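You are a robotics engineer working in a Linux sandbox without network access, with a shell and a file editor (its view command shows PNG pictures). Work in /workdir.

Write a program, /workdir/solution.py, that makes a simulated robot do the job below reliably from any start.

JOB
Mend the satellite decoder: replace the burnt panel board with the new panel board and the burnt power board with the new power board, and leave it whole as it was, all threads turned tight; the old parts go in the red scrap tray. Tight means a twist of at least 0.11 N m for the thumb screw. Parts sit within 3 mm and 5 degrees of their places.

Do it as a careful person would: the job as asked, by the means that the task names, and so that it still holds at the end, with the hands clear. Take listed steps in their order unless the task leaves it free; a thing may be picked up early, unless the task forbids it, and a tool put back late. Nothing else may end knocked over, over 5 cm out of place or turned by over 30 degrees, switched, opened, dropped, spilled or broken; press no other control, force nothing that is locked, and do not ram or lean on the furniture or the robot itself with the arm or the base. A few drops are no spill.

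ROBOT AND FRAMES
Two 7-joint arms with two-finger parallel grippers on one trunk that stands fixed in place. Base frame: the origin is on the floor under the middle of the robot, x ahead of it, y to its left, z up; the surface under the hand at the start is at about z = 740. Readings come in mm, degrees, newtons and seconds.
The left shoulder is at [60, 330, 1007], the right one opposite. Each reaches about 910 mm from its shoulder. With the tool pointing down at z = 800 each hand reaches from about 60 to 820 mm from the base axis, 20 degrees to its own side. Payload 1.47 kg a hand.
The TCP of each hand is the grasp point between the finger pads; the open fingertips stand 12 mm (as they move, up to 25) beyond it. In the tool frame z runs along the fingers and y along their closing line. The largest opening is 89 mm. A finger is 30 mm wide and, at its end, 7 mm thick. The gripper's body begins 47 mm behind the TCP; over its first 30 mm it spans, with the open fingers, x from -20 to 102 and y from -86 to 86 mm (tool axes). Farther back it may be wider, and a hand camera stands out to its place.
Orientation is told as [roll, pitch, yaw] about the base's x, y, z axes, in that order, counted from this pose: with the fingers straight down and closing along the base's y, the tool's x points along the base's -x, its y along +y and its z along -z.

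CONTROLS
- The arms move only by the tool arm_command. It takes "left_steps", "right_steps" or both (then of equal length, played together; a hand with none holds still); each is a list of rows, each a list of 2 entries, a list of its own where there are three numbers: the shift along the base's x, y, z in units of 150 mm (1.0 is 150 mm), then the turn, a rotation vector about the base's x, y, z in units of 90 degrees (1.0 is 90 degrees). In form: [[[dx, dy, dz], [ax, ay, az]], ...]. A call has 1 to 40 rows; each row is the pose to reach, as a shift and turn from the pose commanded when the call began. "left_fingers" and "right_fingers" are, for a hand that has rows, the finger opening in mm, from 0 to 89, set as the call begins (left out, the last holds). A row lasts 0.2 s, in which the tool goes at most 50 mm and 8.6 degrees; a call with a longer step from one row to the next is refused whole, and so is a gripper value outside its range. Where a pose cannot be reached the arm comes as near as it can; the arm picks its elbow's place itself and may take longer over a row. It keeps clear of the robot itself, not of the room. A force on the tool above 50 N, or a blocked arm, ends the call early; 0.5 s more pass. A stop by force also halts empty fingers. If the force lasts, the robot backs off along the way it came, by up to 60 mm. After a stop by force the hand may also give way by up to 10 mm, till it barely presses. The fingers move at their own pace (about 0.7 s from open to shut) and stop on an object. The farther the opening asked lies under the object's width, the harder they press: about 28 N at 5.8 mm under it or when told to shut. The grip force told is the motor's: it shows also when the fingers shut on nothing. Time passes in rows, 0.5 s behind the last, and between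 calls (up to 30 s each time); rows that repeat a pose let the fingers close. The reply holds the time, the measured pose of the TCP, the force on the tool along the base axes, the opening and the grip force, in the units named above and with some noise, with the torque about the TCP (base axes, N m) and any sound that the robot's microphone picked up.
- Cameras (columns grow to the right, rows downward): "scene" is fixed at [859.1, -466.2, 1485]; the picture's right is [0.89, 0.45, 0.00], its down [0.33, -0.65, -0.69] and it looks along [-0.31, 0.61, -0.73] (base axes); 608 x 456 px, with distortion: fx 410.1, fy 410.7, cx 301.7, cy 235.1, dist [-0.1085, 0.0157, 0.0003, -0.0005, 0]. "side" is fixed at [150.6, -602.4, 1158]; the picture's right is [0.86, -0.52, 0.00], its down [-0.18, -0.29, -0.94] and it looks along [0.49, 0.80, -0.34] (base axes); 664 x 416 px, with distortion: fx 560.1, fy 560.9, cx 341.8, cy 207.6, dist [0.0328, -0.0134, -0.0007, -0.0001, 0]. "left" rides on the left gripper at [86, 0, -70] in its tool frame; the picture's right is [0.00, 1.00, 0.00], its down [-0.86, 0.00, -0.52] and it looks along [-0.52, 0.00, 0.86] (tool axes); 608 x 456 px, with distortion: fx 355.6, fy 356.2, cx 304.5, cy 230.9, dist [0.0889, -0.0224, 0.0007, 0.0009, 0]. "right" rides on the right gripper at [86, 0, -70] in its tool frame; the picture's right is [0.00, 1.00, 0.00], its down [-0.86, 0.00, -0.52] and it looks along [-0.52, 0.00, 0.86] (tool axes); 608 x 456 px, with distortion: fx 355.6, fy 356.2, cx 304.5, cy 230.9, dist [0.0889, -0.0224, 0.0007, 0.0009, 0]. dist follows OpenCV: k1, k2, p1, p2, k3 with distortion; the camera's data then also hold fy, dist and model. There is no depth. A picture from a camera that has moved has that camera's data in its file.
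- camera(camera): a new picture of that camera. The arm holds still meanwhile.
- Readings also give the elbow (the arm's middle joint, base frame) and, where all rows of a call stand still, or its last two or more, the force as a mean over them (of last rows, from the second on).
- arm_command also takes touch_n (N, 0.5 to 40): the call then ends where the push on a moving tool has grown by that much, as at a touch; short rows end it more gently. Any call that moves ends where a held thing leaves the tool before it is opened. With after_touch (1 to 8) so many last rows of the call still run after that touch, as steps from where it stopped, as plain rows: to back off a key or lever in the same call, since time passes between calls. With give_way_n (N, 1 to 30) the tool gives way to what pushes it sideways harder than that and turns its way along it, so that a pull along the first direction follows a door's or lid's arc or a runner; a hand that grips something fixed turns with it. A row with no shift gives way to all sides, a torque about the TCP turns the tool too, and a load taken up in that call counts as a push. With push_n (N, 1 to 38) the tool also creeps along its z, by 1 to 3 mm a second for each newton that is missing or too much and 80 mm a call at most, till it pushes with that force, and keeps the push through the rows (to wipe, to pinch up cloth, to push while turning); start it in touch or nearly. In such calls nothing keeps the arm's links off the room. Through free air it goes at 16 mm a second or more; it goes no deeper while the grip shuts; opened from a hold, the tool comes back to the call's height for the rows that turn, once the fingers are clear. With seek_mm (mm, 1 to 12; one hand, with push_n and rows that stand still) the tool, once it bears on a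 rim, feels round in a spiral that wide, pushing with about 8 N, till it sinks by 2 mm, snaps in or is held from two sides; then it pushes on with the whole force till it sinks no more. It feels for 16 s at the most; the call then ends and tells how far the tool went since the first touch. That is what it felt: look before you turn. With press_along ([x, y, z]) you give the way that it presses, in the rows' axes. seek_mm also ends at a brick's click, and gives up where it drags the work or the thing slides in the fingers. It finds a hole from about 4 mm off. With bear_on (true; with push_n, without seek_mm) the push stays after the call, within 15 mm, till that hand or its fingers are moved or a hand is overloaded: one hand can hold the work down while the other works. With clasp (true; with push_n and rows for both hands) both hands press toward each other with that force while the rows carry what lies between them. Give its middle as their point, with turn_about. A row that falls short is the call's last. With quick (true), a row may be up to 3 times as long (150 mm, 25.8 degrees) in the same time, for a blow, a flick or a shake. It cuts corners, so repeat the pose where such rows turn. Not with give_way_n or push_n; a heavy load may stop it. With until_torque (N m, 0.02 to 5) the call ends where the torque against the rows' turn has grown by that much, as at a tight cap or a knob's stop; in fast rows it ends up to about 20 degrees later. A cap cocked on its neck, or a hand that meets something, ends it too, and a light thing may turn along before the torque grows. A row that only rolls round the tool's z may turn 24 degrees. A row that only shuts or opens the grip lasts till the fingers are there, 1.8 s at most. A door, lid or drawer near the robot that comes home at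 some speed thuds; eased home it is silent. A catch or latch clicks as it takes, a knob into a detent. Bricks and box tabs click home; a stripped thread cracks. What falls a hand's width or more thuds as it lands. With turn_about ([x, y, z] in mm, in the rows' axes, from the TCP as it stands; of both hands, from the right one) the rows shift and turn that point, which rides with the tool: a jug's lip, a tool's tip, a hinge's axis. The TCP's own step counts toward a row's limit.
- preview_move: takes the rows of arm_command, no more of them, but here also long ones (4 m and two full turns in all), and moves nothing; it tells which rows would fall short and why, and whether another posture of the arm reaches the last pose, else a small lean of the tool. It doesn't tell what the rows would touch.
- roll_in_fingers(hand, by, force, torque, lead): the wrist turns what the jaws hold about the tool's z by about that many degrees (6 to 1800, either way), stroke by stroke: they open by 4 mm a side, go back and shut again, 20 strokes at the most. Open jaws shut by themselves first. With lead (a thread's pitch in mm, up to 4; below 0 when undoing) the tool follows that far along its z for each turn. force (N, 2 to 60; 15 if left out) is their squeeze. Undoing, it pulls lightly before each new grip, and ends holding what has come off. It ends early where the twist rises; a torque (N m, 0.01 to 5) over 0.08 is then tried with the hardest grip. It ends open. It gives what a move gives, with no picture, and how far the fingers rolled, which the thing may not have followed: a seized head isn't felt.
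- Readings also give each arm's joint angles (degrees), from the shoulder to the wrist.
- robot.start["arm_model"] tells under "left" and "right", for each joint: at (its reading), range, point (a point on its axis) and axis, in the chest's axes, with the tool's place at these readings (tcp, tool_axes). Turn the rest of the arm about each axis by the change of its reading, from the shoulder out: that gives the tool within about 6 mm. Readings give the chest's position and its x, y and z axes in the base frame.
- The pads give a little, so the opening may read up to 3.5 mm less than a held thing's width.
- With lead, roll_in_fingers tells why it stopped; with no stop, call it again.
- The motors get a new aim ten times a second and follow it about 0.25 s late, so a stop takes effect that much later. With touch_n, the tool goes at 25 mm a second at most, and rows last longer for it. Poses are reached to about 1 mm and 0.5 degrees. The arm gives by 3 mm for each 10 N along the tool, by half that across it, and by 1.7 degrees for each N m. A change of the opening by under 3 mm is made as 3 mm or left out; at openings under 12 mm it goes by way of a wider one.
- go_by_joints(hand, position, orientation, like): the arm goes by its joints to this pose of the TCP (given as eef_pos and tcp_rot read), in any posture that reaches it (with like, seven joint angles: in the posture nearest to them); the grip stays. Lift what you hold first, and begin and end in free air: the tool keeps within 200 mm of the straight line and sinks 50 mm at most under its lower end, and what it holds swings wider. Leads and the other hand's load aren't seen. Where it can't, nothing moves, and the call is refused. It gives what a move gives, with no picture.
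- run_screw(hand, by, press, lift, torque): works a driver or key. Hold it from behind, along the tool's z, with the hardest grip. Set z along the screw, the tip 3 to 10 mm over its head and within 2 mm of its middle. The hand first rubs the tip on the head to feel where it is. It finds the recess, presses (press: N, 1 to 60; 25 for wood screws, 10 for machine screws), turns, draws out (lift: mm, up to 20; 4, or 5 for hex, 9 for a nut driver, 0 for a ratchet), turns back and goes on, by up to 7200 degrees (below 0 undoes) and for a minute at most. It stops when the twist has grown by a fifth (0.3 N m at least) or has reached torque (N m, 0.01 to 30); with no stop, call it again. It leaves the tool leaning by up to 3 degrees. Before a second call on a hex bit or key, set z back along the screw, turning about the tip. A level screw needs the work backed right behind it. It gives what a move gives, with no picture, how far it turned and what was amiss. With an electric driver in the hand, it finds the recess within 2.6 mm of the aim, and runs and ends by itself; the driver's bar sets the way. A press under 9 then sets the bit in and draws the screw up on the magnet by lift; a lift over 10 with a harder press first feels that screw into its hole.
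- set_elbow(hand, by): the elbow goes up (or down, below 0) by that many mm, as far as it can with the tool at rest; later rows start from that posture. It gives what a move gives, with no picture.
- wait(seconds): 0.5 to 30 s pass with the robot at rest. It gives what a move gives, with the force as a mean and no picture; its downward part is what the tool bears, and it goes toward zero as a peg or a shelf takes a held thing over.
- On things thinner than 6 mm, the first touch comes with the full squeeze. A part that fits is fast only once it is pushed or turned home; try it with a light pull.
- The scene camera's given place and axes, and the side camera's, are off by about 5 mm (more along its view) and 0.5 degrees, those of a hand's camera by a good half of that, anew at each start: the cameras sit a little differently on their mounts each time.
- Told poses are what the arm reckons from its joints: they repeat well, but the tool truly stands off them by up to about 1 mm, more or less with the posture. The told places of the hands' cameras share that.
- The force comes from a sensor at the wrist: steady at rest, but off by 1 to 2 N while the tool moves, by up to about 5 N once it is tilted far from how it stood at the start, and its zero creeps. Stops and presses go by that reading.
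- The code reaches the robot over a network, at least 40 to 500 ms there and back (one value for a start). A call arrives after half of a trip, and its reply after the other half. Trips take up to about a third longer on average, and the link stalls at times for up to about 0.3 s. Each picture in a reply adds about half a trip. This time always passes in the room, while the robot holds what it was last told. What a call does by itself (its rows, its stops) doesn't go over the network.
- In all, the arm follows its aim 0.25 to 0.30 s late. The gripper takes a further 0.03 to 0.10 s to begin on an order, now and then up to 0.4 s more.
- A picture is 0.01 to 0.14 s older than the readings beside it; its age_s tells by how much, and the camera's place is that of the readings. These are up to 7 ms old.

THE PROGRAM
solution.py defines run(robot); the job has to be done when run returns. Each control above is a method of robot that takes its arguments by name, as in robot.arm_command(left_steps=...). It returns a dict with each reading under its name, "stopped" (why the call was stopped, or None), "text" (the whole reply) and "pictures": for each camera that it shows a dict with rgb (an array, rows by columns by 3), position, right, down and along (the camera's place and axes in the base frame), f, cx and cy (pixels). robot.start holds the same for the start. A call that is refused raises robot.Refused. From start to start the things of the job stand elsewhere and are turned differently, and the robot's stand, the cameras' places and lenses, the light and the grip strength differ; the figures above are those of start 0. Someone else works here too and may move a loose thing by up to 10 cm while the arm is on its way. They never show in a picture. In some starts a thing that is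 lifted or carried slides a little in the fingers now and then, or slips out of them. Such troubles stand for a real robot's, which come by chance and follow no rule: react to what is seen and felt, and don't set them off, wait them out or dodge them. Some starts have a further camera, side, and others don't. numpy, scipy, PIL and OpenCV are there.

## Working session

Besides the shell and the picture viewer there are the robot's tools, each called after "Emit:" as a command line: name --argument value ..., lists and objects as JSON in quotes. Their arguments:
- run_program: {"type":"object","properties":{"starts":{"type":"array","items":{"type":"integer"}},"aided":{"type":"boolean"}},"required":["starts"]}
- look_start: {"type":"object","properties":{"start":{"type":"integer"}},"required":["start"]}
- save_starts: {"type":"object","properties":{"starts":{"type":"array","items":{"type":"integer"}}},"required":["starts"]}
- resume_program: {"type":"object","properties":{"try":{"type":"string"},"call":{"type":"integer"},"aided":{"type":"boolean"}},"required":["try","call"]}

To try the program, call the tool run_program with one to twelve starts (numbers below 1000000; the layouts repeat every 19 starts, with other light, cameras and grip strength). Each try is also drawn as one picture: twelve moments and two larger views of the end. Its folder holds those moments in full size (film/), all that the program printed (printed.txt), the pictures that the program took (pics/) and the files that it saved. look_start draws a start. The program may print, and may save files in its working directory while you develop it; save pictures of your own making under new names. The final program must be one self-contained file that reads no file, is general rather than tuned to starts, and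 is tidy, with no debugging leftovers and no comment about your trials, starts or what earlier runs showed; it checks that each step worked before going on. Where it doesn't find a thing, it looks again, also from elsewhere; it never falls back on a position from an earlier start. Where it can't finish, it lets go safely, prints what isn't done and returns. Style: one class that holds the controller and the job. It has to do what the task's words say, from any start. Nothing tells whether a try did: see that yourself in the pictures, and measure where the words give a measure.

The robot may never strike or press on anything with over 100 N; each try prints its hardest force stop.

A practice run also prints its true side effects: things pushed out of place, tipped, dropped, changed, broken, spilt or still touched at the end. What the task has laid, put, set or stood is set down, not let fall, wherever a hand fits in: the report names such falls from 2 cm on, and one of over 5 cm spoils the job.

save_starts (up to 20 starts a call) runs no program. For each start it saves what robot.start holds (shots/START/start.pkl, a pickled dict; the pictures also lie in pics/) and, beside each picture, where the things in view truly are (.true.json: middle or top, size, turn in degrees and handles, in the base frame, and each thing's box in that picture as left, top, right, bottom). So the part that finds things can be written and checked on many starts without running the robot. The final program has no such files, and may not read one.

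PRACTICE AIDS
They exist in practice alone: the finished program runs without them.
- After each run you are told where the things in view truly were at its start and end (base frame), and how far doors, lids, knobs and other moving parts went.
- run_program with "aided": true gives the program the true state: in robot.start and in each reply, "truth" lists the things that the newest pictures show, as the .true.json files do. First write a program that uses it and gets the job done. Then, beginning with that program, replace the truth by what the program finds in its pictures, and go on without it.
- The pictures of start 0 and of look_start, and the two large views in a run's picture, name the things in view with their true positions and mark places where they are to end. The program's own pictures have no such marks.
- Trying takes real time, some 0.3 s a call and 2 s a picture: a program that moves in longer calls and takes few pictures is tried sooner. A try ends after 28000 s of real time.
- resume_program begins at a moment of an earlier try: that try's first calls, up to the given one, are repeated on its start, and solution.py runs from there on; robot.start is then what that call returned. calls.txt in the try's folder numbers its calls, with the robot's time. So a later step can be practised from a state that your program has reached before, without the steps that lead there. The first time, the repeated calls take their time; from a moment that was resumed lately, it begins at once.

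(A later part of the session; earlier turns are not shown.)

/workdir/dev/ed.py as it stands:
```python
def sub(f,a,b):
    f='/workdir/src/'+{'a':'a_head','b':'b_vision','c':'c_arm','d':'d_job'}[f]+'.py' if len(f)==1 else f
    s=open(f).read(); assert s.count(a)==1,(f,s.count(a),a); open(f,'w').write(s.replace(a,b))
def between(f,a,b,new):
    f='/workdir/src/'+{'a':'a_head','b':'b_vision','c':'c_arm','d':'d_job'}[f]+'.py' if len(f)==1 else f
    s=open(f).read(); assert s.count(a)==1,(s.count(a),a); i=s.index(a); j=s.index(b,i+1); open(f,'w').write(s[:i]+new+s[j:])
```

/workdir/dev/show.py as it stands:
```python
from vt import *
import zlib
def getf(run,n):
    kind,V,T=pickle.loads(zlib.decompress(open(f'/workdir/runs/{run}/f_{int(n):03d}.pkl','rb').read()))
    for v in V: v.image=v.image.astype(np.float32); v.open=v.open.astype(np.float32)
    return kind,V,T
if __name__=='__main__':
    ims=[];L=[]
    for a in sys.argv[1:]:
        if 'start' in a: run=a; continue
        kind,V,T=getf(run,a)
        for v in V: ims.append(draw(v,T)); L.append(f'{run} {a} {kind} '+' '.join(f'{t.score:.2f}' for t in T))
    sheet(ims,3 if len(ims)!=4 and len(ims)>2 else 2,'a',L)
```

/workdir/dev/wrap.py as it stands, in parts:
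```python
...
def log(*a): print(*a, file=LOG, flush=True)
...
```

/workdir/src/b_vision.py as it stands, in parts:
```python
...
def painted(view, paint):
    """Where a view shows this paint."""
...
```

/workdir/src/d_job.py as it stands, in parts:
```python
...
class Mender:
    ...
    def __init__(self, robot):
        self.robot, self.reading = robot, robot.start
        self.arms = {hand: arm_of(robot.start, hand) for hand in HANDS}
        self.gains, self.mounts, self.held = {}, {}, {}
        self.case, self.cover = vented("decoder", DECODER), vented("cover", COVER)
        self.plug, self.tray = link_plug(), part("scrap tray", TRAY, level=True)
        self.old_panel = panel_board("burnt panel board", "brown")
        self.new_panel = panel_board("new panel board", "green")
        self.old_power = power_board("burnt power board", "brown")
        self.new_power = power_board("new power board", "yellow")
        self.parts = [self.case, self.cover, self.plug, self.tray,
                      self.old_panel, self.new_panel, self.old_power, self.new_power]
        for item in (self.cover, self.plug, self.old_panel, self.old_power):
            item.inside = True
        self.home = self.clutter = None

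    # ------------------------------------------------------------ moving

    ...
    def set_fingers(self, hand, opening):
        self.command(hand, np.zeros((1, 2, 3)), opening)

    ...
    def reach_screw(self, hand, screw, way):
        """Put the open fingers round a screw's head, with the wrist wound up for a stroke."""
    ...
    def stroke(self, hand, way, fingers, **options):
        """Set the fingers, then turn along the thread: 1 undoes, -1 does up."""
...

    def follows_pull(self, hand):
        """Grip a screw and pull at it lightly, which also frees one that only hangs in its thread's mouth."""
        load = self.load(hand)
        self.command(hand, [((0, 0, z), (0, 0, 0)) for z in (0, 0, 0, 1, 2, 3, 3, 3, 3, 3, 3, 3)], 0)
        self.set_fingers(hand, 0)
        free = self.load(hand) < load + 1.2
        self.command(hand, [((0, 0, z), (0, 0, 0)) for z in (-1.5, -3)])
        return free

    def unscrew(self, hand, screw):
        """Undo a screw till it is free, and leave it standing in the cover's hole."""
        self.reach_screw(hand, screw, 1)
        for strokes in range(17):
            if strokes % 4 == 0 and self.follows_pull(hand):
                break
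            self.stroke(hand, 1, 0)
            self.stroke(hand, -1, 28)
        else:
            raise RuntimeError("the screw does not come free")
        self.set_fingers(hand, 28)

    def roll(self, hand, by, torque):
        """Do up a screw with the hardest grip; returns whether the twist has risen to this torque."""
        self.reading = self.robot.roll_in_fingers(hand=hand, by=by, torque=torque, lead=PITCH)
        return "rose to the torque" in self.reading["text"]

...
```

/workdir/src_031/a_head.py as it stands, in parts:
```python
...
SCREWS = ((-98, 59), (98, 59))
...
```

Emit:
resume_program --try "034_start42" --call 113 --aided true

```text
start 42: the program ran to its end; ended at 476 s after 63 calls; force stops 0; side effects: none; picture: runs/036_start42/film.png
truly, at the start (base frame, mm): decoder base middle [546.0, 47.0, 763.0], turned -111.0 degrees; new power board middle [423.0, 366.0, 752.0], turned -24.0 degrees; new panel board middle [647.0, 348.0, 744.0], turned 20.0 degrees; vented cover middle [547.0, 46.0, 774.0], turned -111.0 degrees; thumb screw middle [635.0, 118.0, 789.0], turned -111.0 degrees; thumb screw middle [565.0, -65.0, 789.0], turned -111.0 degrees; red scrap tray top [700.0, -210.0, 744.0], turned -90.0 degrees; scrap tray middle [700.0, -210.0, 754.0], turned -90.0 degrees
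truly, at the end (base frame, mm): decoder base middle [437.0, 21.0, 763.0], turned -90.0 degrees; new power board middle [423.0, 366.0, 752.0], turned -24.0 degrees; new panel board middle [647.0, 348.0, 744.0], turned 20.0 degrees; vented cover middle [613.0, 20.0, 764.0], turned -90.0 degrees; link plug middle [402.0, -19.0, 773.0], turned -90.0 degrees; thumb screw middle [669.0, 118.0, 779.0], turned -53.0 degrees; thumb screw middle [669.0, -77.0, 779.0], turned -58.0 degrees; burnt panel board middle [386.0, 21.0, 765.0], turned -90.0 degrees; burnt power board middle [454.0, 76.0, 766.0], turned -90.0 degrees; red scrap tray top [700.0, -210.0, 744.0], turned -90.0 degrees; decoder leaflet middle [863.0, 143.0, 873.0], turned -95.0 degrees; scrap tray middle [700.0, -210.0, 754.0], turned -90.0 degrees
The decoder is mended.
clock 475.4 calls 176
```

```bash
cd /workdir && W=170 dev/lg 036_start42 113 999 "T (scrap|burnt|new|link|control)|clear_hands|swing| fit|reach_screw|pick"
```

```text
 T decoder base [(437, 20, 763, -90, 0)]
 T vented cover [(438, 20, 774, -90, 1)]
 T thumb screw [(494, 118, 794, -51, 0), (494, -78, 794, -49, 0)]
115 t344 look>set_fingers r 413.9 52.1 1014.4 | 0 0 -60 F -0.5 -0.2 0.3 Tz 0.0 w 88.3 0 q 3 -72 
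 recognise decoder 1 1s 1.00 0.17 [436.5 20.3 740. ] yaw -89.9 tilt [0. 0.]
 T decoder leaflet [(863, 143, 873, -95, 0)]
121 t361 unscrew>follows_pull r 494.2 118.5 817.9 | 0 0 66 F -0.5 -0.3 0.1 Tz 0.0 w 16.0 28 q -2 160 
 T decoder base [(436, 20, 763, -90, 0)]
 T vented cover [(437, 21, 774, -89, 1)]
 T thumb screw [(494, 119, 797, -51, 0), (494, -77, 794, -49, 0)]
122 t362 follows_pull>set_fingers r 494.2 118.5 817.9 | 0 0 66 F -0.5 -0.2 0.2 Tz 0.0 w 16.0 28 q -2 160 
123 t363 unscrew>follows_pull r 494.7 118.5 815.0 | 0 0 66 F 0.0 1.9 -0.2 Tz 0.0 w 16.0 28 q -2 160 
 T decoder base [(437, 21, 763, -90, 0)]
 T vented cover [(438, 21, 774, -90, 1)]
 T thumb screw [(494, 119, 794, -52, 0), (495, -77, 794, -49, 0)]
124 t365 unscrew>set_fingers r 494.8 118.2 814.9 | 0 0 66 F -0.4 -0.2 0.3 Tz 0.0 w 28.5 0 q -2 160 
125 t366 rise>move r 495.1 118.0 890.6 | 0 0 66 F -0.6 -0.5 0.4 Tz 0.0 w 28.5 0 q -2 160 
130 t377 unscrew>follows_pull r 494.7 -77.4 819.0 | 0 0 50 F -0.7 -0.2 -0.1 Tz 0.0 w 15.7 27 q -1 160 
 T decoder base [(436, 20, 763, -90, 0)]
 T vented cover [(437, 21, 773, -90, 1)]
 T thumb screw [(494, 118, 794, -53, 0), (494, -77, 797, -49, 0)]
131 t378 follows_pull>set_fingers r 494.7 -77.4 819.0 | 0 0 50 F -0.6 -0.2 0.0 Tz 0.0 w 15.7 28 q -1 160 
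132 t379 unscrew>follows_pull r 495.3 -77.4 816.0 | 0 0 50 F -0.5 -0.2 0.1 Tz 0.0 w 15.7 28 q -1 160 
 T decoder base [(437, 20, 763, -90, 0)]
 T vented cover [(438, 21, 773, -90, 1)]
 T thumb screw [(494, 119, 794, -52, 0), (494, -77, 794, -50, 0)]
133 t381 unscrew>set_fingers r 495.2 -77.5 816.0 | 0 0 50 F -0.5 -0.2 0.3 Tz 0.0 w 28.5 0 q -1 160 
134 t382 rise>move r 494.4 -77.1 890.7 | 0 0 50 F -0.6 0.0 -0.1 Tz -0.01 w 28.5 0 q -1 160 
 T decoder base [(437, 21, 763, -90, 0)]
 T vented cover [(439, 21, 773, -90, 1)]
 T thumb screw [(494, 119, 794, -52, 0), (495, -77, 794, -51, 0)]
140 t394 take_cover_off>move r 436.0 20.0 819.9 | 0 1 90 F -1.2 -0.7 -4.2 Tz 0.04 w 40.0 28 q 1 134 
 T vented cover [(437, 20, 779, -90, 1)]
 T thumb screw [(494, 119, 794, -52, 0), (494, -77, 796, -51, 1)]
141 t396 take_cover_off>lower r 437.5 20.7 814.0 | 0 0 90 F -4.4 -3.8 4.6 Tz 0.12 w 40.0 28 q 1 134 
 T vented cover [(440, 21, 773, -90, 1)]
 T thumb screw [(495, 119, 794, -52, 0), (495, -77, 794, -59, 3)]
!!!!! 141 RuntimeError('a screw still holds the cover')
===== draw the hands clear 141
 T thumb screw [(495, 119, 794, -52, 0), (495, -77, 794, -60, 3)]
 T vented cover [(440, 21, 774, -90, 1)]
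144 t402 rise>move r 437.6 21.1 886.8 | 0 0 90 F -0.5 -0.3 -0.2 Tz -0.02 w 63.7 0 q 1 133 
===== take the cover off 145
147 t412 look>set_fingers r 414.7 51.5 1014.7 | 0 0 -60 F -0.7 -0.3 0.1 Tz 0.0 w 88.3 0 q 7 -72 
 recognise decoder 1 1s 0.98 0.17 [438.4 21.4 740. ] yaw -89.7 tilt [ 0. -0.]
153 t429 unscrew>follows_pull r 495.2 119.1 818.4 | 0 0 66 F -0.6 -0.2 -0.2 Tz 0.0 w 16.0 28 q -1 159 
 T vented cover [(439, 22, 774, -89, 1)]
 T thumb screw [(494, 119, 797, -52, 0), (495, -77, 794, -61, 1)]
154 t430 follows_pull>set_fingers r 495.2 119.1 818.5 | 0 0 66 F -0.5 -0.1 -0.2 Tz 0.0 w 16.0 28 q -1 159 
155 t432 unscrew>follows_pull r 495.6 119.4 815.4 | 0 0 66 F -0.5 -0.2 0.8 Tz 0.0 w 16.0 28 q -1 159 
 T vented cover [(439, 22, 774, -90, 1)]
 T thumb screw [(494, 119, 794, -52, 0), (495, -77, 794, -62, 1)]
156 t433 unscrew>set_fingers r 495.5 119.4 815.4 | 0 0 66 F -0.4 0.0 0.1 Tz 0.0 w 28.5 0 q -1 159 
157 t435 rise>move r 495.2 119.1 890.2 | 0 0 66 F -0.6 -0.2 -0.1 Tz 0.0 w 28.5 0 q -2 159 
162 t447 unscrew>follows_pull r 495.1 -77.2 819.0 | 0 0 50 F -0.4 -0.1 -0.1 Tz 0.0 w 15.7 28 q -1 160 
 T vented cover [(438, 22, 774, -90, 1)]
 T thumb screw [(494, 119, 794, -52, 0), (494, -77, 797, -58, 0)]
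163 t449 follows_pull>set_fingers r 495.1 -77.1 819.0 | 0 0 50 F -0.3 0.1 -0.1 Tz -0.01 w 15.7 28 q -1 160 
164 t450 unscrew>follows_pull r 495.3 -76.9 816.2 | 0 0 50 F -0.2 0.0 0.1 Tz 0.0 w 15.7 28 q -1 160 
 T thumb screw [(494, 119, 794, -52, 0), (494, -77, 794, -58, 0)]
165 t451 unscrew>set_fingers r 495.2 -76.9 816.2 | 0 0 50 F -0.3 -0.1 0.3 Tz 0.0 w 28.5 0 q -1 160 
166 t453 rise>move r 495.3 -77.2 889.6 | 0 0 50 F 0.0 -0.3 -0.2 Tz 0.0 w 28.5 0 q -1 160 
 T vented cover [(439, 21, 773, -90, 1)]
 T thumb screw [(495, 119, 794, -53, 1), (494, -77, 794, -58, 0)]
172 t465 take_cover_off>move r 436.9 20.9 820.4 | 0 0 90 F -0.4 0.0 -2.7 Tz 0.0 w 40.0 28 q 0 134 
 T vented cover [(439, 20, 780, -90, 1)]
 T thumb screw [(495, 119, 797, -53, 1), (495, -77, 797, -58, 1)]
173 t470 carry_cover>slide_cover r 616.4 20.7 813.3 | 4 0 89 F -0.3 -0.2 -2.3 Tz 0.0 w 40.0 28 q -1 121 
 T vented cover [(616, 21, 774, -91, 2)]
 T thumb screw [(674, 119, 787, -53, 2), (672, -77, 786, -58, 2)]
174 t472 set_down>lower r 611.5 19.9 804.5 | 0 0 90 F -0.4 -0.3 -2.9 Tz 0.0 w 40.0 27 q -2 122 TOUCH
 T vented cover [(613, 20, 765, -90, 0)]
 T thumb screw [(669, 119, 780, -53, 0), (669, -77, 780, -58, 0)]
175 t474 let_go>set_fingers r 611.6 19.9 804.6 | 0 0 90 F -0.3 0.0 0.1 Tz 0.0 w 63.7 0 q -2 122 
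 T vented cover [(613, 20, 764, -90, 0)]
 T thumb screw [(669, 118, 779, -53, 0), (669, -77, 779, -58, 0)]
176 t475 rise>move r 611.7 20.0 890.7 | 0 0 90 F -0.2 0.0 0.1 Tz 0.0 w 63.7 0 q -3 122 
```

```bash
cd /workdir && cat > /tmp/e.py <<'E'
from ed import *
between('d','    def follows_pull','    def roll(','''    def unscrew(self, hand, screw):
        """Undo a screw and leave it standing in the cover's hole."""
        self.reach_screw(hand, screw, 1)
        if not self.strokes_left[screw]:  # one that has dropped back into its thread needs a turn inward first
            self.stroke(hand, 1, 28)
            self.stroke(hand, -1, 0)
            self.strokes_left[screw] = 2
        while self.strokes_left[screw]:
            self.stroke(hand, 1, 0)
            self.strokes_left[screw] -= 1
            if self.strokes_left[screw]:
                self.stroke(hand, -1, 28)
        self.set_fingers(hand, 28)

''')
sub('d','''        self.home = self.clutter = None
''','''        self.home = self.clutter = None
        self.strokes_left = dict.fromkeys(SCREWS, 8)
''')
E
PYTHONPATH=$PYTHONPATH:/workdir/dev python /tmp/e.py; python build.py dev troubles=8
```

```text
(no output)
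```

Emit:
run_program --starts '[42,53,54,55,56,57,58,59,60,61,62,63]' --aided true

```text
start 42: the program ran to its end; ended at 737 s after 270 calls; force stops 0; side effects: none; picture: runs/037_start42/film.png
truly, at the start (base frame, mm): decoder base middle [546.0, 47.0, 763.0], turned -111.0 degrees; new power board middle [423.0, 366.0, 752.0], turned -24.0 degrees; new panel board middle [647.0, 348.0, 744.0], turned 20.0 degrees; vented cover middle [547.0, 46.0, 774.0], turned -111.0 degrees; thumb screw middle [635.0, 118.0, 789.0], turned -111.0 degrees; thumb screw middle [565.0, -65.0, 789.0], turned -111.0 degrees; red scrap tray top [700.0, -210.0, 744.0], turned -90.0 degrees; scrap tray middle [700.0, -210.0, 754.0], turned -90.0 degrees
truly, at the end (base frame, mm): decoder base middle [439.0, 18.0, 763.0], turned -90.0 degrees; new power board middle [423.0, 366.0, 752.0], turned -24.0 degrees; new panel board middle [647.0, 348.0, 744.0], turned 20.0 degrees; vented cover middle [615.0, 20.0, 764.0], turned -89.0 degrees; link plug middle [474.0, -239.0, 745.0], turned -90.0 degrees; thumb screw middle [671.0, 118.0, 779.0], turned -51.0 degrees; thumb screw middle [673.0, -78.0, 779.0], turned -49.0 degrees; burnt panel board middle [456.0, -38.0, 766.0], turned -75.0 degrees; burnt power board middle [456.0, 74.0, 766.0], turned -90.0 degrees; red scrap tray top [700.0, -210.0, 744.0], turned -90.0 degrees; control board middle [440.0, -595.0, 756.0], turned -90.0 degrees
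Not done: put the burnt panel board in the tray; fit the new panel board; put the link plug back; put the burnt power board in the tray; fit the new power board; put the cover back; tighten thumb screw 1; tighten thumb screw 2; put the decoder back where it stood; draw the hands clear
clock 736.5 calls 270

start 53: the program ran to its end; ended at 820 s after 333 calls; force stops 0; side effects: none; picture: runs/037_start53/film.png
truly, at the start (base frame, mm): decoder base middle [588.0, 8.0, 763.0], turned -85.0 degrees; new power board middle [644.0, 185.0, 752.0], turned 11.0 degrees; new panel board middle [493.0, 323.0, 748.0], turned -170.0 degrees; vented cover middle [589.0, 9.0, 774.0], turned -85.0 degrees; thumb screw middle [638.0, 111.0, 789.0], turned -85.0 degrees; thumb screw middle [654.0, -85.0, 789.0], turned -85.0 degrees; red scrap tray top [650.0, -260.0, 744.0], turned -90.0 degrees
truly, at the end (base frame, mm): decoder base middle [588.0, 9.0, 763.0], turned -85.0 degrees; new power board middle [600.0, 65.0, 766.0], turned -85.0 degrees; new panel board middle [537.0, 4.0, 765.0], turned -85.0 degrees; vented cover middle [589.0, 9.0, 774.0], turned -85.0 degrees; thumb screw middle [636.0, 112.0, 789.0], turned -84.0 degrees; thumb screw middle [654.0, -84.0, 789.0], turned -81.0 degrees; burnt panel board middle [608.0, -282.0, 749.0], turned -88.0 degrees; burnt power board middle [651.0, -213.0, 760.0], turned 1.0 degrees; red scrap tray top [650.0, -260.0, 744.0], turned -90.0 degrees; scrap tray middle [650.0, -260.0, 754.0], turned -90.0 degrees; control board middle [390.0, -645.0, 756.0], turned -90.0 degrees
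The decoder is mended.
clock 820.0 calls 333

start 54: the program ran to its end; ended at 850 s after 342 calls; force stops 0; side effects: none; picture: runs/037_start54/film.png
truly, at the start (base frame, mm): decoder base middle [627.0, 30.0, 763.0], turned -75.0 degrees; new power board middle [650.0, 356.0, 752.0], turned 173.0 degrees; new panel board middle [604.0, 240.0, 744.0], turned 137.0 degrees; vented cover middle [628.0, 30.0, 774.0], turned -75.0 degrees; thumb screw middle [657.0, 139.0, 789.0], turned -75.0 degrees; thumb screw middle [709.0, -50.0, 789.0], turned -75.0 degrees; red scrap tray top [650.0, -260.0, 744.0], turned -90.0 degrees; scrap tray middle [650.0, -260.0, 754.0], turned -90.0 degrees
truly, at the end (base frame, mm): decoder base middle [627.0, 28.0, 763.0], turned -75.0 degrees; new power board middle [629.0, 86.0, 766.0], turned -75.0 degrees; new panel board middle [578.0, 14.0, 765.0], turned -75.0 degrees; vented cover middle [628.0, 29.0, 774.0], turned -75.0 degrees; thumb screw middle [657.0, 138.0, 789.0], turned -72.0 degrees; thumb screw middle [708.0, -51.0, 789.0], turned -70.0 degrees; burnt panel board middle [633.0, -242.0, 749.0], turned -91.0 degrees; burnt power board middle [650.0, -314.0, 759.0], turned 0.0 degrees; red scrap tray top [650.0, -260.0, 744.0], turned -90.0 degrees; scrap tray middle [650.0, -260.0, 754.0], turned -90.0 degrees; control board middle [390.0, -645.0, 756.0], turned -90.0 degrees
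The decoder is mended.
clock 849.7 calls 342

start 55: the program ran to its end; ended at 880 s after 343 calls; force stops 0; side effects: none; picture: runs/037_start55/film.png
truly, at the start (base frame, mm): decoder base middle [629.0, -36.0, 763.0], turned -53.0 degrees; new power board middle [715.0, 181.0, 752.0], turned -44.0 degrees; new panel board middle [450.0, 311.0, 744.0], turned -37.0 degrees; vented cover middle [630.0, -36.0, 774.0], turned -53.0 degrees; thumb screw middle [617.0, 77.0, 789.0], turned -53.0 degrees; thumb screw middle [734.0, -81.0, 789.0], turned -53.0 degrees; red scrap tray top [750.0, -310.0, 744.0], turned -90.0 degrees
truly, at the end (base frame, mm): decoder base middle [629.0, -38.0, 763.0], turned -53.0 degrees; new power board middle [610.0, 15.0, 766.0], turned -53.0 degrees; new panel board middle [589.0, -69.0, 765.0], turned -53.0 degrees; vented cover middle [630.0, -37.0, 774.0], turned -53.0 degrees; thumb screw middle [616.0, 74.0, 789.0], turned -58.0 degrees; thumb screw middle [734.0, -82.0, 789.0], turned -54.0 degrees; burnt panel board middle [707.0, -290.0, 748.0], turned -88.0 degrees; burnt power board middle [753.0, -259.0, 756.0], turned -90.0 degrees; red scrap tray top [750.0, -310.0, 744.0], turned -90.0 degrees
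The decoder is mended.
clock 879.4 calls 343

start 56: the program ran to its end; ended at 848 s after 326 calls; force stops 0; side effects: none; picture: runs/037_start56/film.png
truly, at the start (base frame, mm): decoder base middle [581.0, -36.0, 763.0], turned -39.0 degrees; new power board middle [688.0, 138.0, 752.0], turned -179.0 degrees; new panel board middle [500.0, 295.0, 744.0], turned 134.0 degrees; vented cover middle [581.0, -36.0, 774.0], turned -39.0 degrees; thumb screw middle [541.0, 70.0, 789.0], turned -39.0 degrees; thumb screw middle [693.0, -53.0, 789.0], turned -39.0 degrees; red scrap tray top [750.0, -360.0, 744.0], turned -90.0 degrees
truly, at the end (base frame, mm): decoder base middle [582.0, -37.0, 763.0], turned -39.0 degrees; new power board middle [549.0, 11.0, 766.0], turned -38.0 degrees; new panel board middle [549.0, -77.0, 765.0], turned -39.0 degrees; vented cover middle [582.0, -36.0, 774.0], turned -39.0 degrees; thumb screw middle [541.0, 69.0, 789.0], turned -41.0 degrees; thumb screw middle [694.0, -53.0, 789.0], turned -36.0 degrees; burnt panel board middle [705.0, -340.0, 748.0], turned -90.0 degrees; burnt power board middle [751.0, -310.0, 756.0], turned -90.0 degrees; red scrap tray top [750.0, -360.0, 744.0], turned -90.0 degrees
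The decoder is mended.
clock 847.4 calls 326

start 57: the program ran to its end; ended at 875 s after 344 calls; force stops 0; side effects: none; picture: runs/037_start57/film.png
truly, at the start (base frame, mm): decoder base middle [670.0, 196.0, 763.0], turned -86.0 degrees; new power board middle [433.0, 212.0, 752.0], turned 124.0 degrees; new panel board middle [549.0, 444.0, 744.0], turned 152.0 degrees; vented cover middle [670.0, 196.0, 774.0], turned -86.0 degrees; thumb screw middle [721.0, 297.0, 789.0], turned -86.0 degrees; thumb screw middle [733.0, 101.0, 789.0], turned -86.0 degrees; red scrap tray top [653.0, -124.0, 744.0], turned -168.0 degrees; scrap tray middle [653.0, -124.0, 754.0], turned -168.0 degrees
truly, at the end (base frame, mm): decoder base middle [669.0, 196.0, 763.0], turned -86.0 degrees; new power board middle [683.0, 252.0, 766.0], turned -86.0 degrees; new panel board middle [618.0, 193.0, 765.0], turned -86.0 degrees; vented cover middle [671.0, 197.0, 774.0], turned -86.0 degrees; thumb screw middle [721.0, 298.0, 789.0], turned -88.0 degrees; thumb screw middle [733.0, 102.0, 789.0], turned -83.0 degrees; burnt panel board middle [638.0, -150.0, 748.0], turned 12.0 degrees; burnt power board middle [627.0, -98.0, 756.0], turned -168.0 degrees; red scrap tray top [653.0, -124.0, 744.0], turned -168.0 degrees
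The decoder is mended.
clock 875.4 calls 344

start 58: the program ran to its end; ended at 766 s after 324 calls; force stops 0; side effects: none; picture: runs/037_start58/film.png
truly, at the start (base frame, mm): decoder base middle [468.0, 36.0, 763.0], turned -84.0 degrees; new power board middle [624.0, 410.0, 752.0], turned -3.0 degrees; new panel board middle [628.0, 250.0, 744.0], turned -86.0 degrees; vented cover middle [468.0, 36.0, 774.0], turned -84.0 degrees; thumb screw middle [514.0, 139.0, 789.0], turned -84.0 degrees; thumb screw middle [535.0, -55.0, 789.0], turned -84.0 degrees; red scrap tray top [650.0, -260.0, 744.0], turned -90.0 degrees; scrap tray middle [650.0, -260.0, 754.0], turned -90.0 degrees
truly, at the end (base frame, mm): decoder base middle [466.0, 36.0, 763.0], turned -84.0 degrees; new power board middle [477.0, 92.0, 766.0], turned -84.0 degrees; new panel board middle [416.0, 30.0, 765.0], turned -84.0 degrees; vented cover middle [468.0, 36.0, 774.0], turned -84.0 degrees; thumb screw middle [513.0, 140.0, 789.0], turned -80.0 degrees; thumb screw middle [534.0, -55.0, 789.0], turned -78.0 degrees; burnt panel board middle [632.0, -241.0, 749.0], turned -91.0 degrees; burnt power board middle [650.0, -313.0, 759.0], turned 0.0 degrees; red scrap tray top [650.0, -260.0, 744.0], turned -90.0 degrees; scrap tray middle [650.0, -260.0, 754.0], turned -90.0 degrees; control board middle [390.0, -645.0, 756.0], turned -90.0 degrees
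The decoder is mended.
clock 765.7 calls 324

start 59: the program ran to its end; ended at 865 s after 345 calls; force stops 0; side effects: none; picture: runs/037_start59/film.png
truly, at the start (base frame, mm): decoder base middle [513.0, 69.0, 763.0], turned -108.0 degrees; new power board middle [703.0, 297.0, 752.0], turned -31.0 degrees; new panel board middle [699.0, 138.0, 744.0], turned -148.0 degrees; vented cover middle [513.0, 68.0, 774.0], turned -108.0 degrees; thumb screw middle [598.0, 144.0, 789.0], turned -108.0 degrees; thumb screw middle [537.0, -42.0, 789.0], turned -108.0 degrees; red scrap tray top [650.0, -260.0, 744.0], turned -90.0 degrees; scrap tray middle [650.0, -260.0, 754.0], turned -90.0 degrees
truly, at the end (base frame, mm): decoder base middle [512.0, 68.0, 763.0], turned -108.0 degrees; new power board middle [545.0, 115.0, 766.0], turned -108.0 degrees; new panel board middle [463.0, 84.0, 765.0], turned -108.0 degrees; vented cover middle [513.0, 68.0, 774.0], turned -108.0 degrees; thumb screw middle [597.0, 144.0, 789.0], turned -109.0 degrees; thumb screw middle [536.0, -43.0, 789.0], turned -102.0 degrees; burnt panel board middle [606.0, -284.0, 748.0], turned -87.0 degrees; burnt power board middle [649.0, -213.0, 756.0], turned 0.0 degrees; red scrap tray top [650.0, -260.0, 744.0], turned -90.0 degrees; scrap tray middle [650.0, -260.0, 754.0], turned -90.0 degrees; control board middle [390.0, -645.0, 756.0], turned -90.0 degrees
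The decoder is mended.
clock 864.6 calls 345

start 60: the program ran to its end; ended at 933 s after 355 calls; force stops 0; side effects: none; picture: runs/037_start60/film.png
truly, at the start (base frame, mm): decoder base middle [556.0, -96.0, 763.0], turned -20.0 degrees; new power board middle [669.0, 104.0, 752.0], turned -152.0 degrees; new panel board middle [554.0, 94.0, 744.0], turned -135.0 degrees; vented cover middle [557.0, -96.0, 774.0], turned -20.0 degrees; thumb screw middle [484.0, -9.0, 789.0], turned -20.0 degrees; thumb screw middle [668.0, -75.0, 789.0], turned -20.0 degrees; red scrap tray top [700.0, -360.0, 744.0], turned -90.0 degrees
truly, at the end (base frame, mm): decoder base middle [556.0, -98.0, 763.0], turned -20.0 degrees; new power board middle [511.0, -64.0, 766.0], turned -20.0 degrees; new panel board middle [539.0, -146.0, 765.0], turned -20.0 degrees; vented cover middle [556.0, -96.0, 774.0], turned -20.0 degrees; thumb screw middle [483.0, -11.0, 789.0], turned -34.0 degrees; thumb screw middle [668.0, -77.0, 789.0], turned -9.0 degrees; burnt panel board middle [651.0, -339.0, 748.0], turned -91.0 degrees; burnt power board middle [700.0, -310.0, 756.0], turned -90.0 degrees; red scrap tray top [700.0, -360.0, 744.0], turned -90.0 degrees; scrap tray middle [700.0, -360.0, 754.0], turned -90.0 degrees
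The decoder is mended.
clock 932.8 calls 355

start 61: the program ran to its end; ended at 830 s after 327 calls; force stops 0; side effects: none; picture: runs/037_start61/film.png
truly, at the start (base frame, mm): decoder base middle [546.0, 47.0, 763.0], turned -111.0 degrees; new power board middle [423.0, 366.0, 752.0], turned -24.0 degrees; new panel board middle [647.0, 348.0, 744.0], turned 20.0 degrees; vented cover middle [547.0, 46.0, 774.0], turned -111.0 degrees; thumb screw middle [635.0, 118.0, 789.0], turned -111.0 degrees; thumb screw middle [565.0, -65.0, 789.0], turned -111.0 degrees; red scrap tray top [700.0, -210.0, 744.0], turned -90.0 degrees; scrap tray middle [700.0, -210.0, 754.0], turned -90.0 degrees
truly, at the end (base frame, mm): decoder base middle [547.0, 47.0, 763.0], turned -111.0 degrees; new power board middle [582.0, 92.0, 766.0], turned -111.0 degrees; new panel board middle [499.0, 65.0, 765.0], turned -111.0 degrees; vented cover middle [548.0, 47.0, 774.0], turned -111.0 degrees; thumb screw middle [635.0, 118.0, 789.0], turned -114.0 degrees; thumb screw middle [565.0, -65.0, 789.0], turned -106.0 degrees; burnt panel board middle [653.0, -190.0, 748.0], turned -88.0 degrees; burnt power board middle [700.0, -259.0, 756.0], turned 0.0 degrees; red scrap tray top [700.0, -210.0, 744.0], turned -90.0 degrees; control board middle [440.0, -595.0, 756.0], turned -90.0 degrees
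The decoder is mended.
clock 829.9 calls 327

start 62: the program ran to its end; ended at 801 s after 327 calls; force stops 0; side effects: none; picture: runs/037_start62/film.png
truly, at the start (base frame, mm): decoder base middle [567.0, 70.0, 763.0], turned -141.0 degrees; new power board middle [337.0, 192.0, 752.0], turned -149.0 degrees; new panel board middle [636.0, 350.0, 744.0], turned 27.0 degrees; vented cover middle [568.0, 70.0, 774.0], turned -141.0 degrees; thumb screw middle [680.0, 88.0, 789.0], turned -141.0 degrees; thumb screw middle [528.0, -36.0, 789.0], turned -141.0 degrees; red scrap tray top [650.0, -260.0, 744.0], turned -90.0 degrees; scrap tray middle [650.0, -260.0, 754.0], turned -90.0 degrees
truly, at the end (base frame, mm): decoder base middle [568.0, 71.0, 763.0], turned -141.0 degrees; new power board middle [621.0, 93.0, 766.0], turned -141.0 degrees; new panel board middle [536.0, 111.0, 765.0], turned -141.0 degrees; vented cover middle [569.0, 70.0, 774.0], turned -141.0 degrees; thumb screw middle [680.0, 89.0, 789.0], turned -140.0 degrees; thumb screw middle [529.0, -35.0, 789.0], turned -135.0 degrees; burnt panel board middle [604.0, -283.0, 748.0], turned -92.0 degrees; burnt power board middle [650.0, -212.0, 756.0], turned 0.0 degrees; red scrap tray top [650.0, -260.0, 744.0], turned -90.0 degrees; scrap tray middle [650.0, -260.0, 754.0], turned -90.0 degrees; control board middle [390.0, -645.0, 756.0], turned -90.0 degrees
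The decoder is mended.
clock 800.6 calls 327

start 63: the program ran to its end; ended at 787 s after 347 calls; force stops 0; side effects: none; picture: runs/037_start63/film.png
truly, at the start (base frame, mm): decoder base middle [638.0, -5.0, 763.0], turned -77.0 degrees; new power board middle [419.0, 126.0, 752.0], turned 32.0 degrees; new panel board middle [613.0, 257.0, 744.0], turned 57.0 degrees; vented cover middle [638.0, -5.0, 774.0], turned -77.0 degrees; thumb screw middle [671.0, 104.0, 789.0], turned -77.0 degrees; thumb screw middle [716.0, -87.0, 789.0], turned -77.0 degrees; red scrap tray top [650.0, -260.0, 744.0], turned -90.0 degrees
truly, at the end (base frame, mm): decoder base middle [636.0, -5.0, 763.0], turned -77.0 degrees; new power board middle [640.0, 52.0, 766.0], turned -77.0 degrees; new panel board middle [586.0, -16.0, 765.0], turned -77.0 degrees; vented cover middle [637.0, -4.0, 774.0], turned -77.0 degrees; thumb screw middle [670.0, 104.0, 789.0], turned -72.0 degrees; thumb screw middle [715.0, -87.0, 789.0], turned -75.0 degrees; burnt panel board middle [630.0, -242.0, 749.0], turned -91.0 degrees; burnt power board middle [650.0, -312.0, 760.0], turned 0.0 degrees; red scrap tray top [650.0, -260.0, 744.0], turned -90.0 degrees; scrap tray middle [650.0, -260.0, 754.0], turned -90.0 degrees; control board middle [390.0, -645.0, 756.0], turned -90.0 degrees
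The decoder is mended.
clock 786.5 calls 347
```

```bash
cd /workdir; python dev/rep.py 037
```

```text
037_start42 Not done: put the burn | 
     125 SLIP burnt panel board (57 15 z26 y15 t83) 149 right NOHOLD OP; 173 right NOHOLD OP; 191 right NOHOLD OP; 209 right NOHOLD OP; 236 OP MOVED; 252 right NOHOLD OP; 267 OP MOVED;
037_start53 The decoder is mended. | 
     225 SLIP stopped in row 2 (left hand): the held thing left the tool; the commanded pose is now the measured one ?
037_start54 The decoder is mended. |
037_start55 The decoder is mended. | 140 left NOHOLD NP;
037_start56 The decoder is mended. |
037_start57 The decoder is mended. | 94 cover has come down on something;
037_start58 The decoder is mended. |
037_start59 The decoder is mended. | 141 NP LAY;
037_start60 The decoder is mended. | 
     26 SLIP decoder (0 0 z23 y0 t0) 
     154 SLIP new panel board (-203 64 z4 y16 t90)
037_start61 The decoder is mended. |
037_start62 The decoder is mended. |
037_start63 The decoder is mended. | 
     220 SLIP new power board (-146 -17 z12 y77 t0)
```

```bash
cd /workdir && W=150 dev/lg 037_start42 123 270 "T (scrap|burnt pow|new|link|control|thumb|vented|decoder)|clear_hands|swing|look>|rise>|let_go|pick>move|=====|!!!!" | head -50; ls runs/037_start42/f_1[34]*
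```

```text
123 t357 take_out>move r 392.4 18.0 811.1 | 0 0 -90 F -0.2 -0.3 0.0 Tz -0.01 w 2.6 25 q 1 -44 
 T burnt panel board [(389, 18, 777, -90, 0)]
124 t359 carry>move r 392.6 17.9 844.3 | 0 0 -90 F -0.7 -0.1 0.0 Tz 0.0 w 2.6 25 q 1 -44 
 T burnt panel board [(389, 18, 810, -90, 0)]
125 t362 scrap>carry r 503.5 -64.3 843.8 | 0 0 -90 F -0.5 -0.4 0.5 Tz -0.01 w 0.0 23 q -3 -60 stopped in row 9 (right hand): the held thing left the t
 T burnt panel board [(456, -39, 766, -75, 83)]
 recognise scrap tray 1 0s 0.98 0.00 [ 700.1 -210.7 740. ] yaw 90.0 tilt [-0. 0.]
 recognise burnt panel board 3 4s 0.91 0.00 [402.7 8.8 790.2] yaw -88.6 tilt [-38.3 -1.6]
 recognise burnt panel board 3 5s 0.83 0.03 [385.6 13.1 796. ] yaw -80.9 tilt [-19.9 -22.5]
 fit confirm 0.98 [385. 33.1 796. ] yaw -81.5 tilt [-20.2 -22.4] moved [-18.3 -0.3 8.1] [-0.5 0.3 -0.5]
 fit confirm 0.98 [384.9 35.9 796. ] yaw -81.5 tilt [-20.2 -22.4] moved [-2.6 -0.1 1.1] [-0. 0. -0.]
148 t423 pick>feel r 395.6 49.7 825.8 | 20 23 98 F -0.7 -0.3 0.4 Tz 0.03 w 12.5 0 q 0 136 
149 t424 take_hold>set_fingers r 395.5 49.8 825.8 | 20 23 98 F -0.7 -0.3 0.4 Tz 0.03 w 0.0 20 q 0 136 
 recognise scrap tray 1 0s 0.97 0.00 [ 699.9 -210.5 740. ] yaw 90.0 tilt [-0. 0.]
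 recognise burnt panel board 3 5s 0.74 0.07 [369.6 -32.1 776.8] yaw -90.2 tilt [17.2 1.6]
 recognise burnt panel board 3 4s 0.93 0.07 [361.1 4.4 777.5] yaw 90.3 tilt [17.5 0.2]
 fit confirm 0.96 [365.1 -2.2 777.3] yaw 90.4 tilt [17.5 0.3] moved [-6.6 -3.9 0.9] [0. 0.1 0.1]
 fit confirm 0.66 [362.7 -2.3 777.3] yaw 93.0 tilt [17.5 0.3] moved [-0.1 2.3 -0.7] [-0. 0.8 2.5]
172 t489 pick>feel r 372.6 -1.6 809.4 | 18 0 93 F -0.2 0.0 0.4 Tz 0.0 w 13.4 0 q 2 121 
173 t490 take_hold>set_fingers r 373.4 -1.3 810.3 | 17 0 93 F 1.1 -0.4 2.2 Tz -0.03 w 0.0 20 q 1 121 
 T burnt panel board [(455, -39, 766, -74, 83)]
 recognise scrap tray 1 0s 0.97 0.00 [ 700.1 -210.8 740. ] yaw 90.0 tilt [-0. 0.]
 recognise burnt panel board 3 5s 0.90 0.07 [359.4 -5.2 777.1] yaw 90.4 tilt [18.7 0.2]
 fit confirm 0.65 [363.3 -6.9 777.2] yaw 90.6 tilt [18.7 0.2] moved [-1.7 -3.7 1.2] [0. 0.1 0.2]
 fit confirm 0.82 [374.1 -1.2 777.1] yaw 90.7 tilt [18.7 0.2] moved [ 5.6 -10.2 3.5] [-0. 0. 0.1]
190 t536 pick>feel r 384.6 39.1 808.4 | -19 0 -90 F -0.2 -0.2 0.0 Tz -0.01 w 12.5 0 q 4 -54 
191 t537 take_hold>set_fingers r 384.8 39.0 808.7 | -19 0 -89 F -0.1 -0.2 0.3 Tz -0.01 w 0.0 23 q 4 -55 
 recognise scrap tray 1 0s 0.98 0.00 [ 699.7 -210.7 740. ] yaw 90.0 tilt [-0. 0.]
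 recognise burnt panel board 3 4s 0.84 0.09 [367.8 7.5 776.6] yaw -89.5 tilt [16.8 0. ]
 fit confirm 0.77 [367.9 7.4 777.1] yaw -89.6 tilt [16.7 0. ] moved [0.1 0.2 0.5] [-0.1 -0.1 -0.1]
 fit confirm 0.89 [367.3 8.8 777.1] yaw -90.2 tilt [16.7 0. ] moved [-1.5 -0.5 0.2] [ 0. -0.2 -0.5]
208 t577 pick>feel r 358.2 48.7 808.7 | 17 0 -90 F -0.3 0.0 -0.1 Tz 0.0 w 13.1 0 q 10 -6 
209 t578 take_hold>set_fingers r 357.8 49.3 810.6 | 17 0 -90 F -1.1 -0.3 3.6 Tz 0.03 w 0.0 20 q 10 -6 
 T burnt panel board [(456, -38, 766, -75, 83)]
 recognise scrap tray 1 0s 0.98 0.00 [ 700. -211. 740.] yaw 90.0 tilt [-0. 0.]
 recognise burnt panel board 3 5s 0.79 0.30 [522.8 -27.5 784.4] yaw -86.0 tilt [82. 2.2]
 recognise burnt panel board 3 3s 0.98 0.00 [397. 21.4 783.2] yaw -90.7 tilt [-38.8 0.9]
 recognise burnt panel board 3 5s 0.86 0.07 [362.4 22.3 781.4] yaw -91.5 tilt [-8.3 -5.2]
 fit confirm 0.75 [365.3 -5.8 780.3] yaw -92.0 tilt [-7.8 -5.2] moved [27.7 4.1 -3.1] [ 0.5 0. -0.5]
 fit confirm 0.46 [369.3 -43.2 780.3] yaw -93.9 tilt [-7.8 -5.2] moved [37.1 5.7 -2.6] [-0.2 0.3 -1.9]
 recognise scrap tray 1 0s 0.97 0.00 [ 700.2 -210.5 740. ] yaw 90.0 tilt [-0. 0.]
 recognise burnt panel board 3 4s 0.86 0.12 [375.2 23.9 778.7] yaw -87.2 tilt [-12.1 -11.2]
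 fit confirm 0.66 [376.2 22.1 778.7] yaw -85.3 tilt [-12.8 -11.1] moved [ 1.8 1. -0.2] [-0.3 -0.4 1.9]
 fit confirm 0.95 [373.9 24.3 778.7] yaw -86.8 tilt [-12.8 -11.1] moved [-2.4 -2.1 -0. ] [-0.3 0.3 -1.5]
251 t688 pick>feel r 382.5 -8.6 818.6 | -13 -11 -87 F -0.2 -0.1 0.3 Tz -0.01 w 13.1 0 q 0 -48 
252 t689 take_hold>set_fingers r 382.6 -8.5 818.8 | -13 -11 -87 F 0.0 0.0 0.4 Tz -0.01 w 0.0 21 q 0 -48 
 recognise scrap tray 1 0s 0.98 0.00 [ 700. -210.7 740. ] yaw 90.0 tilt [-0. 0.]
 recognise burnt panel board 3 5s 0.81 0.10 [361.3 34.2 777.4] yaw -90.2 tilt [-16.1 -0.4]
 fit confirm 0.96 [365.2 34.2 777.4] yaw -90.1 tilt [-16.1 -0.5] moved [-0. 3.7 1.1] [-0. -0.1 0.1]
 fit confirm 0.65 [363.7 34.2 777.4] yaw -87.1 tilt [-16.1 -0.5] moved [ 0.1 -1.5 -0.4] [ 0. -0.8 2.8]
runs/037_start42/f_132.pkl
runs/037_start42/f_138.pkl
runs/037_start42/f_144.pkl
runs/037_start42/f_146.pkl
```

```bash
cd /workdir/dev && python show.py 037_start42 138
```

```text
(no output)
```

View /workdir/v/a.png

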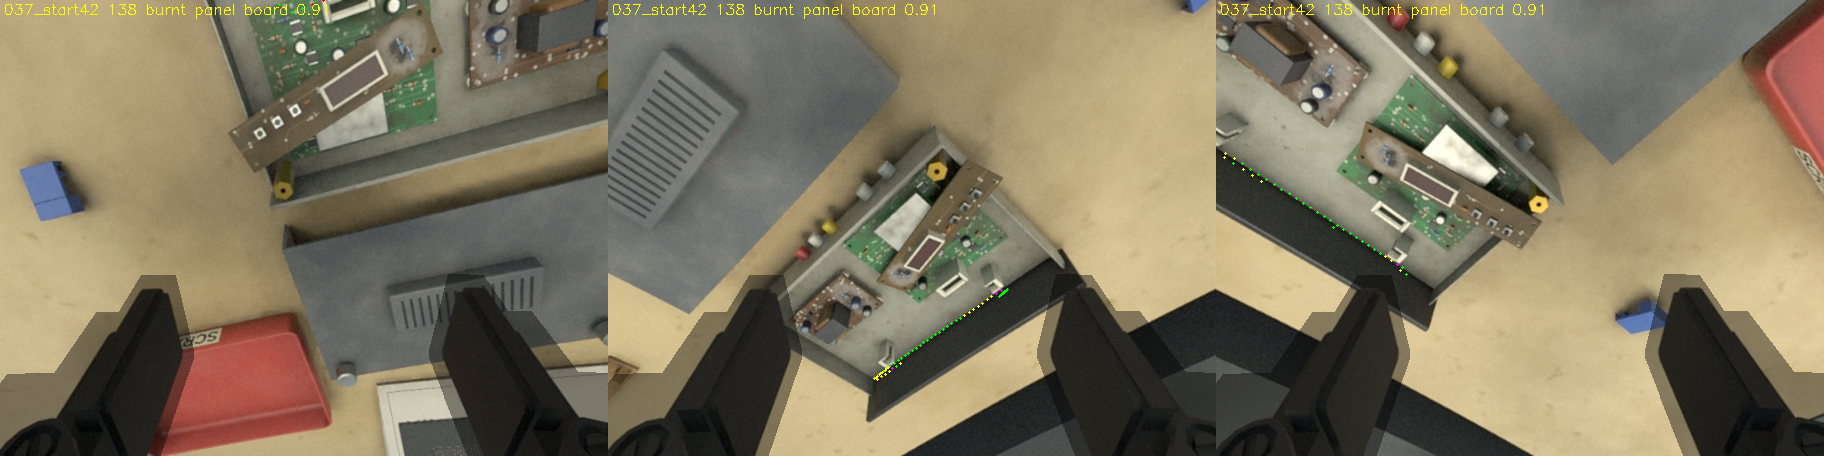

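```bash
cd /workdir && python build.py final && cp -r src src_037 && cat > dev/cases.py <<'E'
import re,glob,os,pickle
N={'cover':'vented cover'}
def cases(pat='0*'):
    out=[]
    for f in sorted(glob.glob(f'/workdir/runs/{pat}/log.txt')):
        T={};n=0;run=f.split('/')[3];L=open(f).read().split('\n')
        for l in L:
            m=re.match(r'\s+T (.*?) (\[.*)',l)
            if m: T[m[1]]=eval(m[2])
            m=re.match(r'(\d+) ',l)
            if m: n=int(m[1])
            m=re.match(r'\s+recognise (.*?) ([2-6]) \d+s (.*)',l)
            if m and m[1]!='cover' and m[1] in T and os.path.exists(f'/workdir/runs/{run}/f_{n:03d}.pkl'): out.append((run,n,m[1],T[m[1]][0],T['decoder base'][0]))
    return out
if __name__=='__main__':
    d={}
    for r,n,k,t,b in cases(): d.setdefault((r,k,tuple(round(v/8) for v in t[:3])),[t,[]])[1].append(n)
    for (r,k,_),(t,ns) in d.items(): print(r,k,t,ns)
E
python dev/cases.py
```

```text
029_start1 new panel board (400.0, -22.0, 765.0, -91.0, 4) [190, 206, 217, 233, 244, 260, 271]
029_start3 new panel board (346.0, -62.0, 758.0, -92.0, 90) [170, 186, 202]
029_start3 new panel board (338.0, -63.0, 758.0, -90.0, 89) [218, 234, 250]
029_start3 new panel board (330.0, -64.0, 758.0, -89.0, 89) [266]
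029_start33 new panel board (416.0, 148.0, 744.0, 16.0, 90) [169]
029_start34 new panel board (393.0, -11.0, 757.0, -89.0, 93) [189, 205, 221, 237, 253, 269, 285]
029_start4 new panel board (421.0, 69.0, 755.0, -113.0, 87) [173]
029_start5 new panel board (417.0, 58.0, 766.0, -79.0, 68) [189]
029_start5 new panel board (409.0, 103.0, 759.0, -85.0, 89) [239, 255]
030_start34 new panel board (393.0, -11.0, 757.0, -89.0, 93) [189]
030_start34 new panel board (409.0, -8.0, 751.0, -107.0, 90) [209]
031_start11 burnt power board (479.0, 57.0, 768.0, -93.0, 15) [223]
031_start11 new power board (467.0, 162.0, 752.0, -91.0, 0) [263]
031_start33 burnt power board (501.0, 9.0, 767.0, -90.0, 25) [238]
031_start33 burnt power board (490.0, 17.0, 769.0, -88.0, 18) [260]
031_start34 new power board (445.0, 22.0, 762.0, -70.0, 123) [347, 361, 377, 386, 395, 404, 413]
031_start8 burnt power board (587.0, -134.0, 780.0, -90.0, 0) [456]
031_start9 burnt power board (623.0, -179.0, 766.0, -90.0, 26) [318, 329, 367, 373, 384, 422, 433, 444, 519]
037_start42 burnt panel board (456.0, -39.0, 766.0, -75.0, 83) [138, 144, 162, 168, 186, 204, 222, 228, 234, 247, 265]
037_start53 new power board (468.0, 32.0, 766.0, -90.0, 0) [237]
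037_start63 new power board (434.0, 72.0, 752.0, -13.0, 0) [231]
```

Emit:
run_program --starts '[64]'

```text
start 64: the program ran to its end; ended at 787 s after 325 calls; force stops 0; side effects: none; picture: runs/038_start64/film.png
truly, at the start (base frame, mm): decoder base middle [576.0, 83.0, 763.0], turned -94.0 degrees; new power board middle [662.0, 350.0, 752.0], turned -29.0 degrees; new panel board middle [313.0, 256.0, 744.0], turned -28.0 degrees; vented cover middle [577.0, 83.0, 774.0], turned -94.0 degrees; thumb screw middle [640.0, 177.0, 789.0], turned -94.0 degrees; thumb screw middle [627.0, -19.0, 789.0], turned -94.0 degrees; red scrap tray top [650.0, -260.0, 744.0], turned -90.0 degrees; scrap tray middle [650.0, -260.0, 754.0], turned -90.0 degrees; decoder leaflet middle [843.0, 115.0, 873.0], turned -86.0 degrees
truly, at the end (base frame, mm): decoder base middle [575.0, 83.0, 763.0], turned -94.0 degrees; new power board middle [596.0, 136.0, 766.0], turned -94.0 degrees; new panel board middle [524.0, 86.0, 765.0], turned -94.0 degrees; vented cover middle [577.0, 83.0, 774.0], turned -94.0 degrees; thumb screw middle [639.0, 177.0, 789.0], turned -91.0 degrees; thumb screw middle [626.0, -19.0, 789.0], turned -89.0 degrees; burnt panel board middle [630.0, -242.0, 749.0], turned -91.0 degrees; burnt power board middle [650.0, -311.0, 760.0], turned 0.0 degrees; red scrap tray top [650.0, -260.0, 744.0], turned -90.0 degrees; scrap tray middle [650.0, -260.0, 754.0], turned -90.0 degrees; control board middle [390.0, -645.0, 756.0], turned -90.0 degrees
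The decoder is mended.
```

```bash
cd /workdir/dev && sed -n 1,30p zoom.py && cat show.py && cat > t26.py <<'E'
from t9 import *
ims=[]
for run,n,i in (('037_start42',138,1),('031_start8',456,0),('031_start9',318,0),('031_start11',223,0),('031_start33',238,1),('031_start34',347,0)):
    k,V,T=getf(run,n); v=V[i]
    red, green, blue = np.moveaxis(cv2.GaussianBlur(v.image, (0, 0), 1) + 2, 2, 0)
    warm, cool, light = np.log(red / green), np.log(blue / green), green / np.percentile(green, 80)
    m=(np.abs(warm-.25)<.2)&(warm-cool>.18)&(light<.62) if 'burnt' in k else painted(v,'yellow')>0
    im=np.clip(v.image[...,::-1],0,255).astype(np.uint8)
    ims.append(cv2.resize(np.vstack([im,np.dstack([m*255]*3).astype(np.uint8)]),None,fx=.52,fy=.52,interpolation=cv2.INTER_AREA))
cv2.imwrite('/workdir/v/a.png',np.hstack(ims))
E
python t26.py
```

```text
from show import *
def zoom(v,T,t=0,size=(600,450),marks=True):
    px=project(v,apply(T[t].pose,T[t].shape.corners.reshape(-1,3)))[0]; px=np.clip(px,0,(607,455)); c=(px.min(0)+px.max(0))/2; e=px.max(0)-px.min(0)+30
    k=int(np.clip(min(size[0]/e[0],size[1]/e[1]),1,8))
    im=draw(v,T if marks else [],k); im=cv2.copyMakeBorder(im,size[1],size[1],size[0],size[0],cv2.BORDER_CONSTANT)
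    x,y=(c*k+np.array(size)/2).astype(int); return im[y:y+size[1],x:x+size[0]]
if __name__=='__main__':
    ims=[];L=[]
    for a in sys.argv[1:]:
        if 'start' in a: run=a; continue
        n,*vs=a.split(':'); kind,V,T=getf(run,n)
        for i,v in enumerate(V):
            if vs and str(i) not in vs[0]: continue
            ims.append(zoom(v,T,marks=not(vs and 'n' in vs[0]))); L.append(f'{run} {a} {kind} '+' '.join(f'{t.score:.2f}' for t in T))
    sheet(ims,3 if len(ims)!=4 and len(ims)>2 else 2,'a',L)
from vt import *
import zlib
def getf(run,n):
    kind,V,T=pickle.loads(zlib.decompress(open(f'/workdir/runs/{run}/f_{int(n):03d}.pkl','rb').read()))
    for v in V: v.image=v.image.astype(np.float32); v.open=v.open.astype(np.float32)
    return kind,V,T
if __name__=='__main__':
    ims=[];L=[]
    for a in sys.argv[1:]:
        if 'start' in a: run=a; continue
        kind,V,T=getf(run,a)
        for v in V: ims.append(draw(v,T)); L.append(f'{run} {a} {kind} '+' '.join(f'{t.score:.2f}' for t in T))
    sheet(ims,3 if len(ims)!=4 and len(ims)>2 else 2,'a',L)
```

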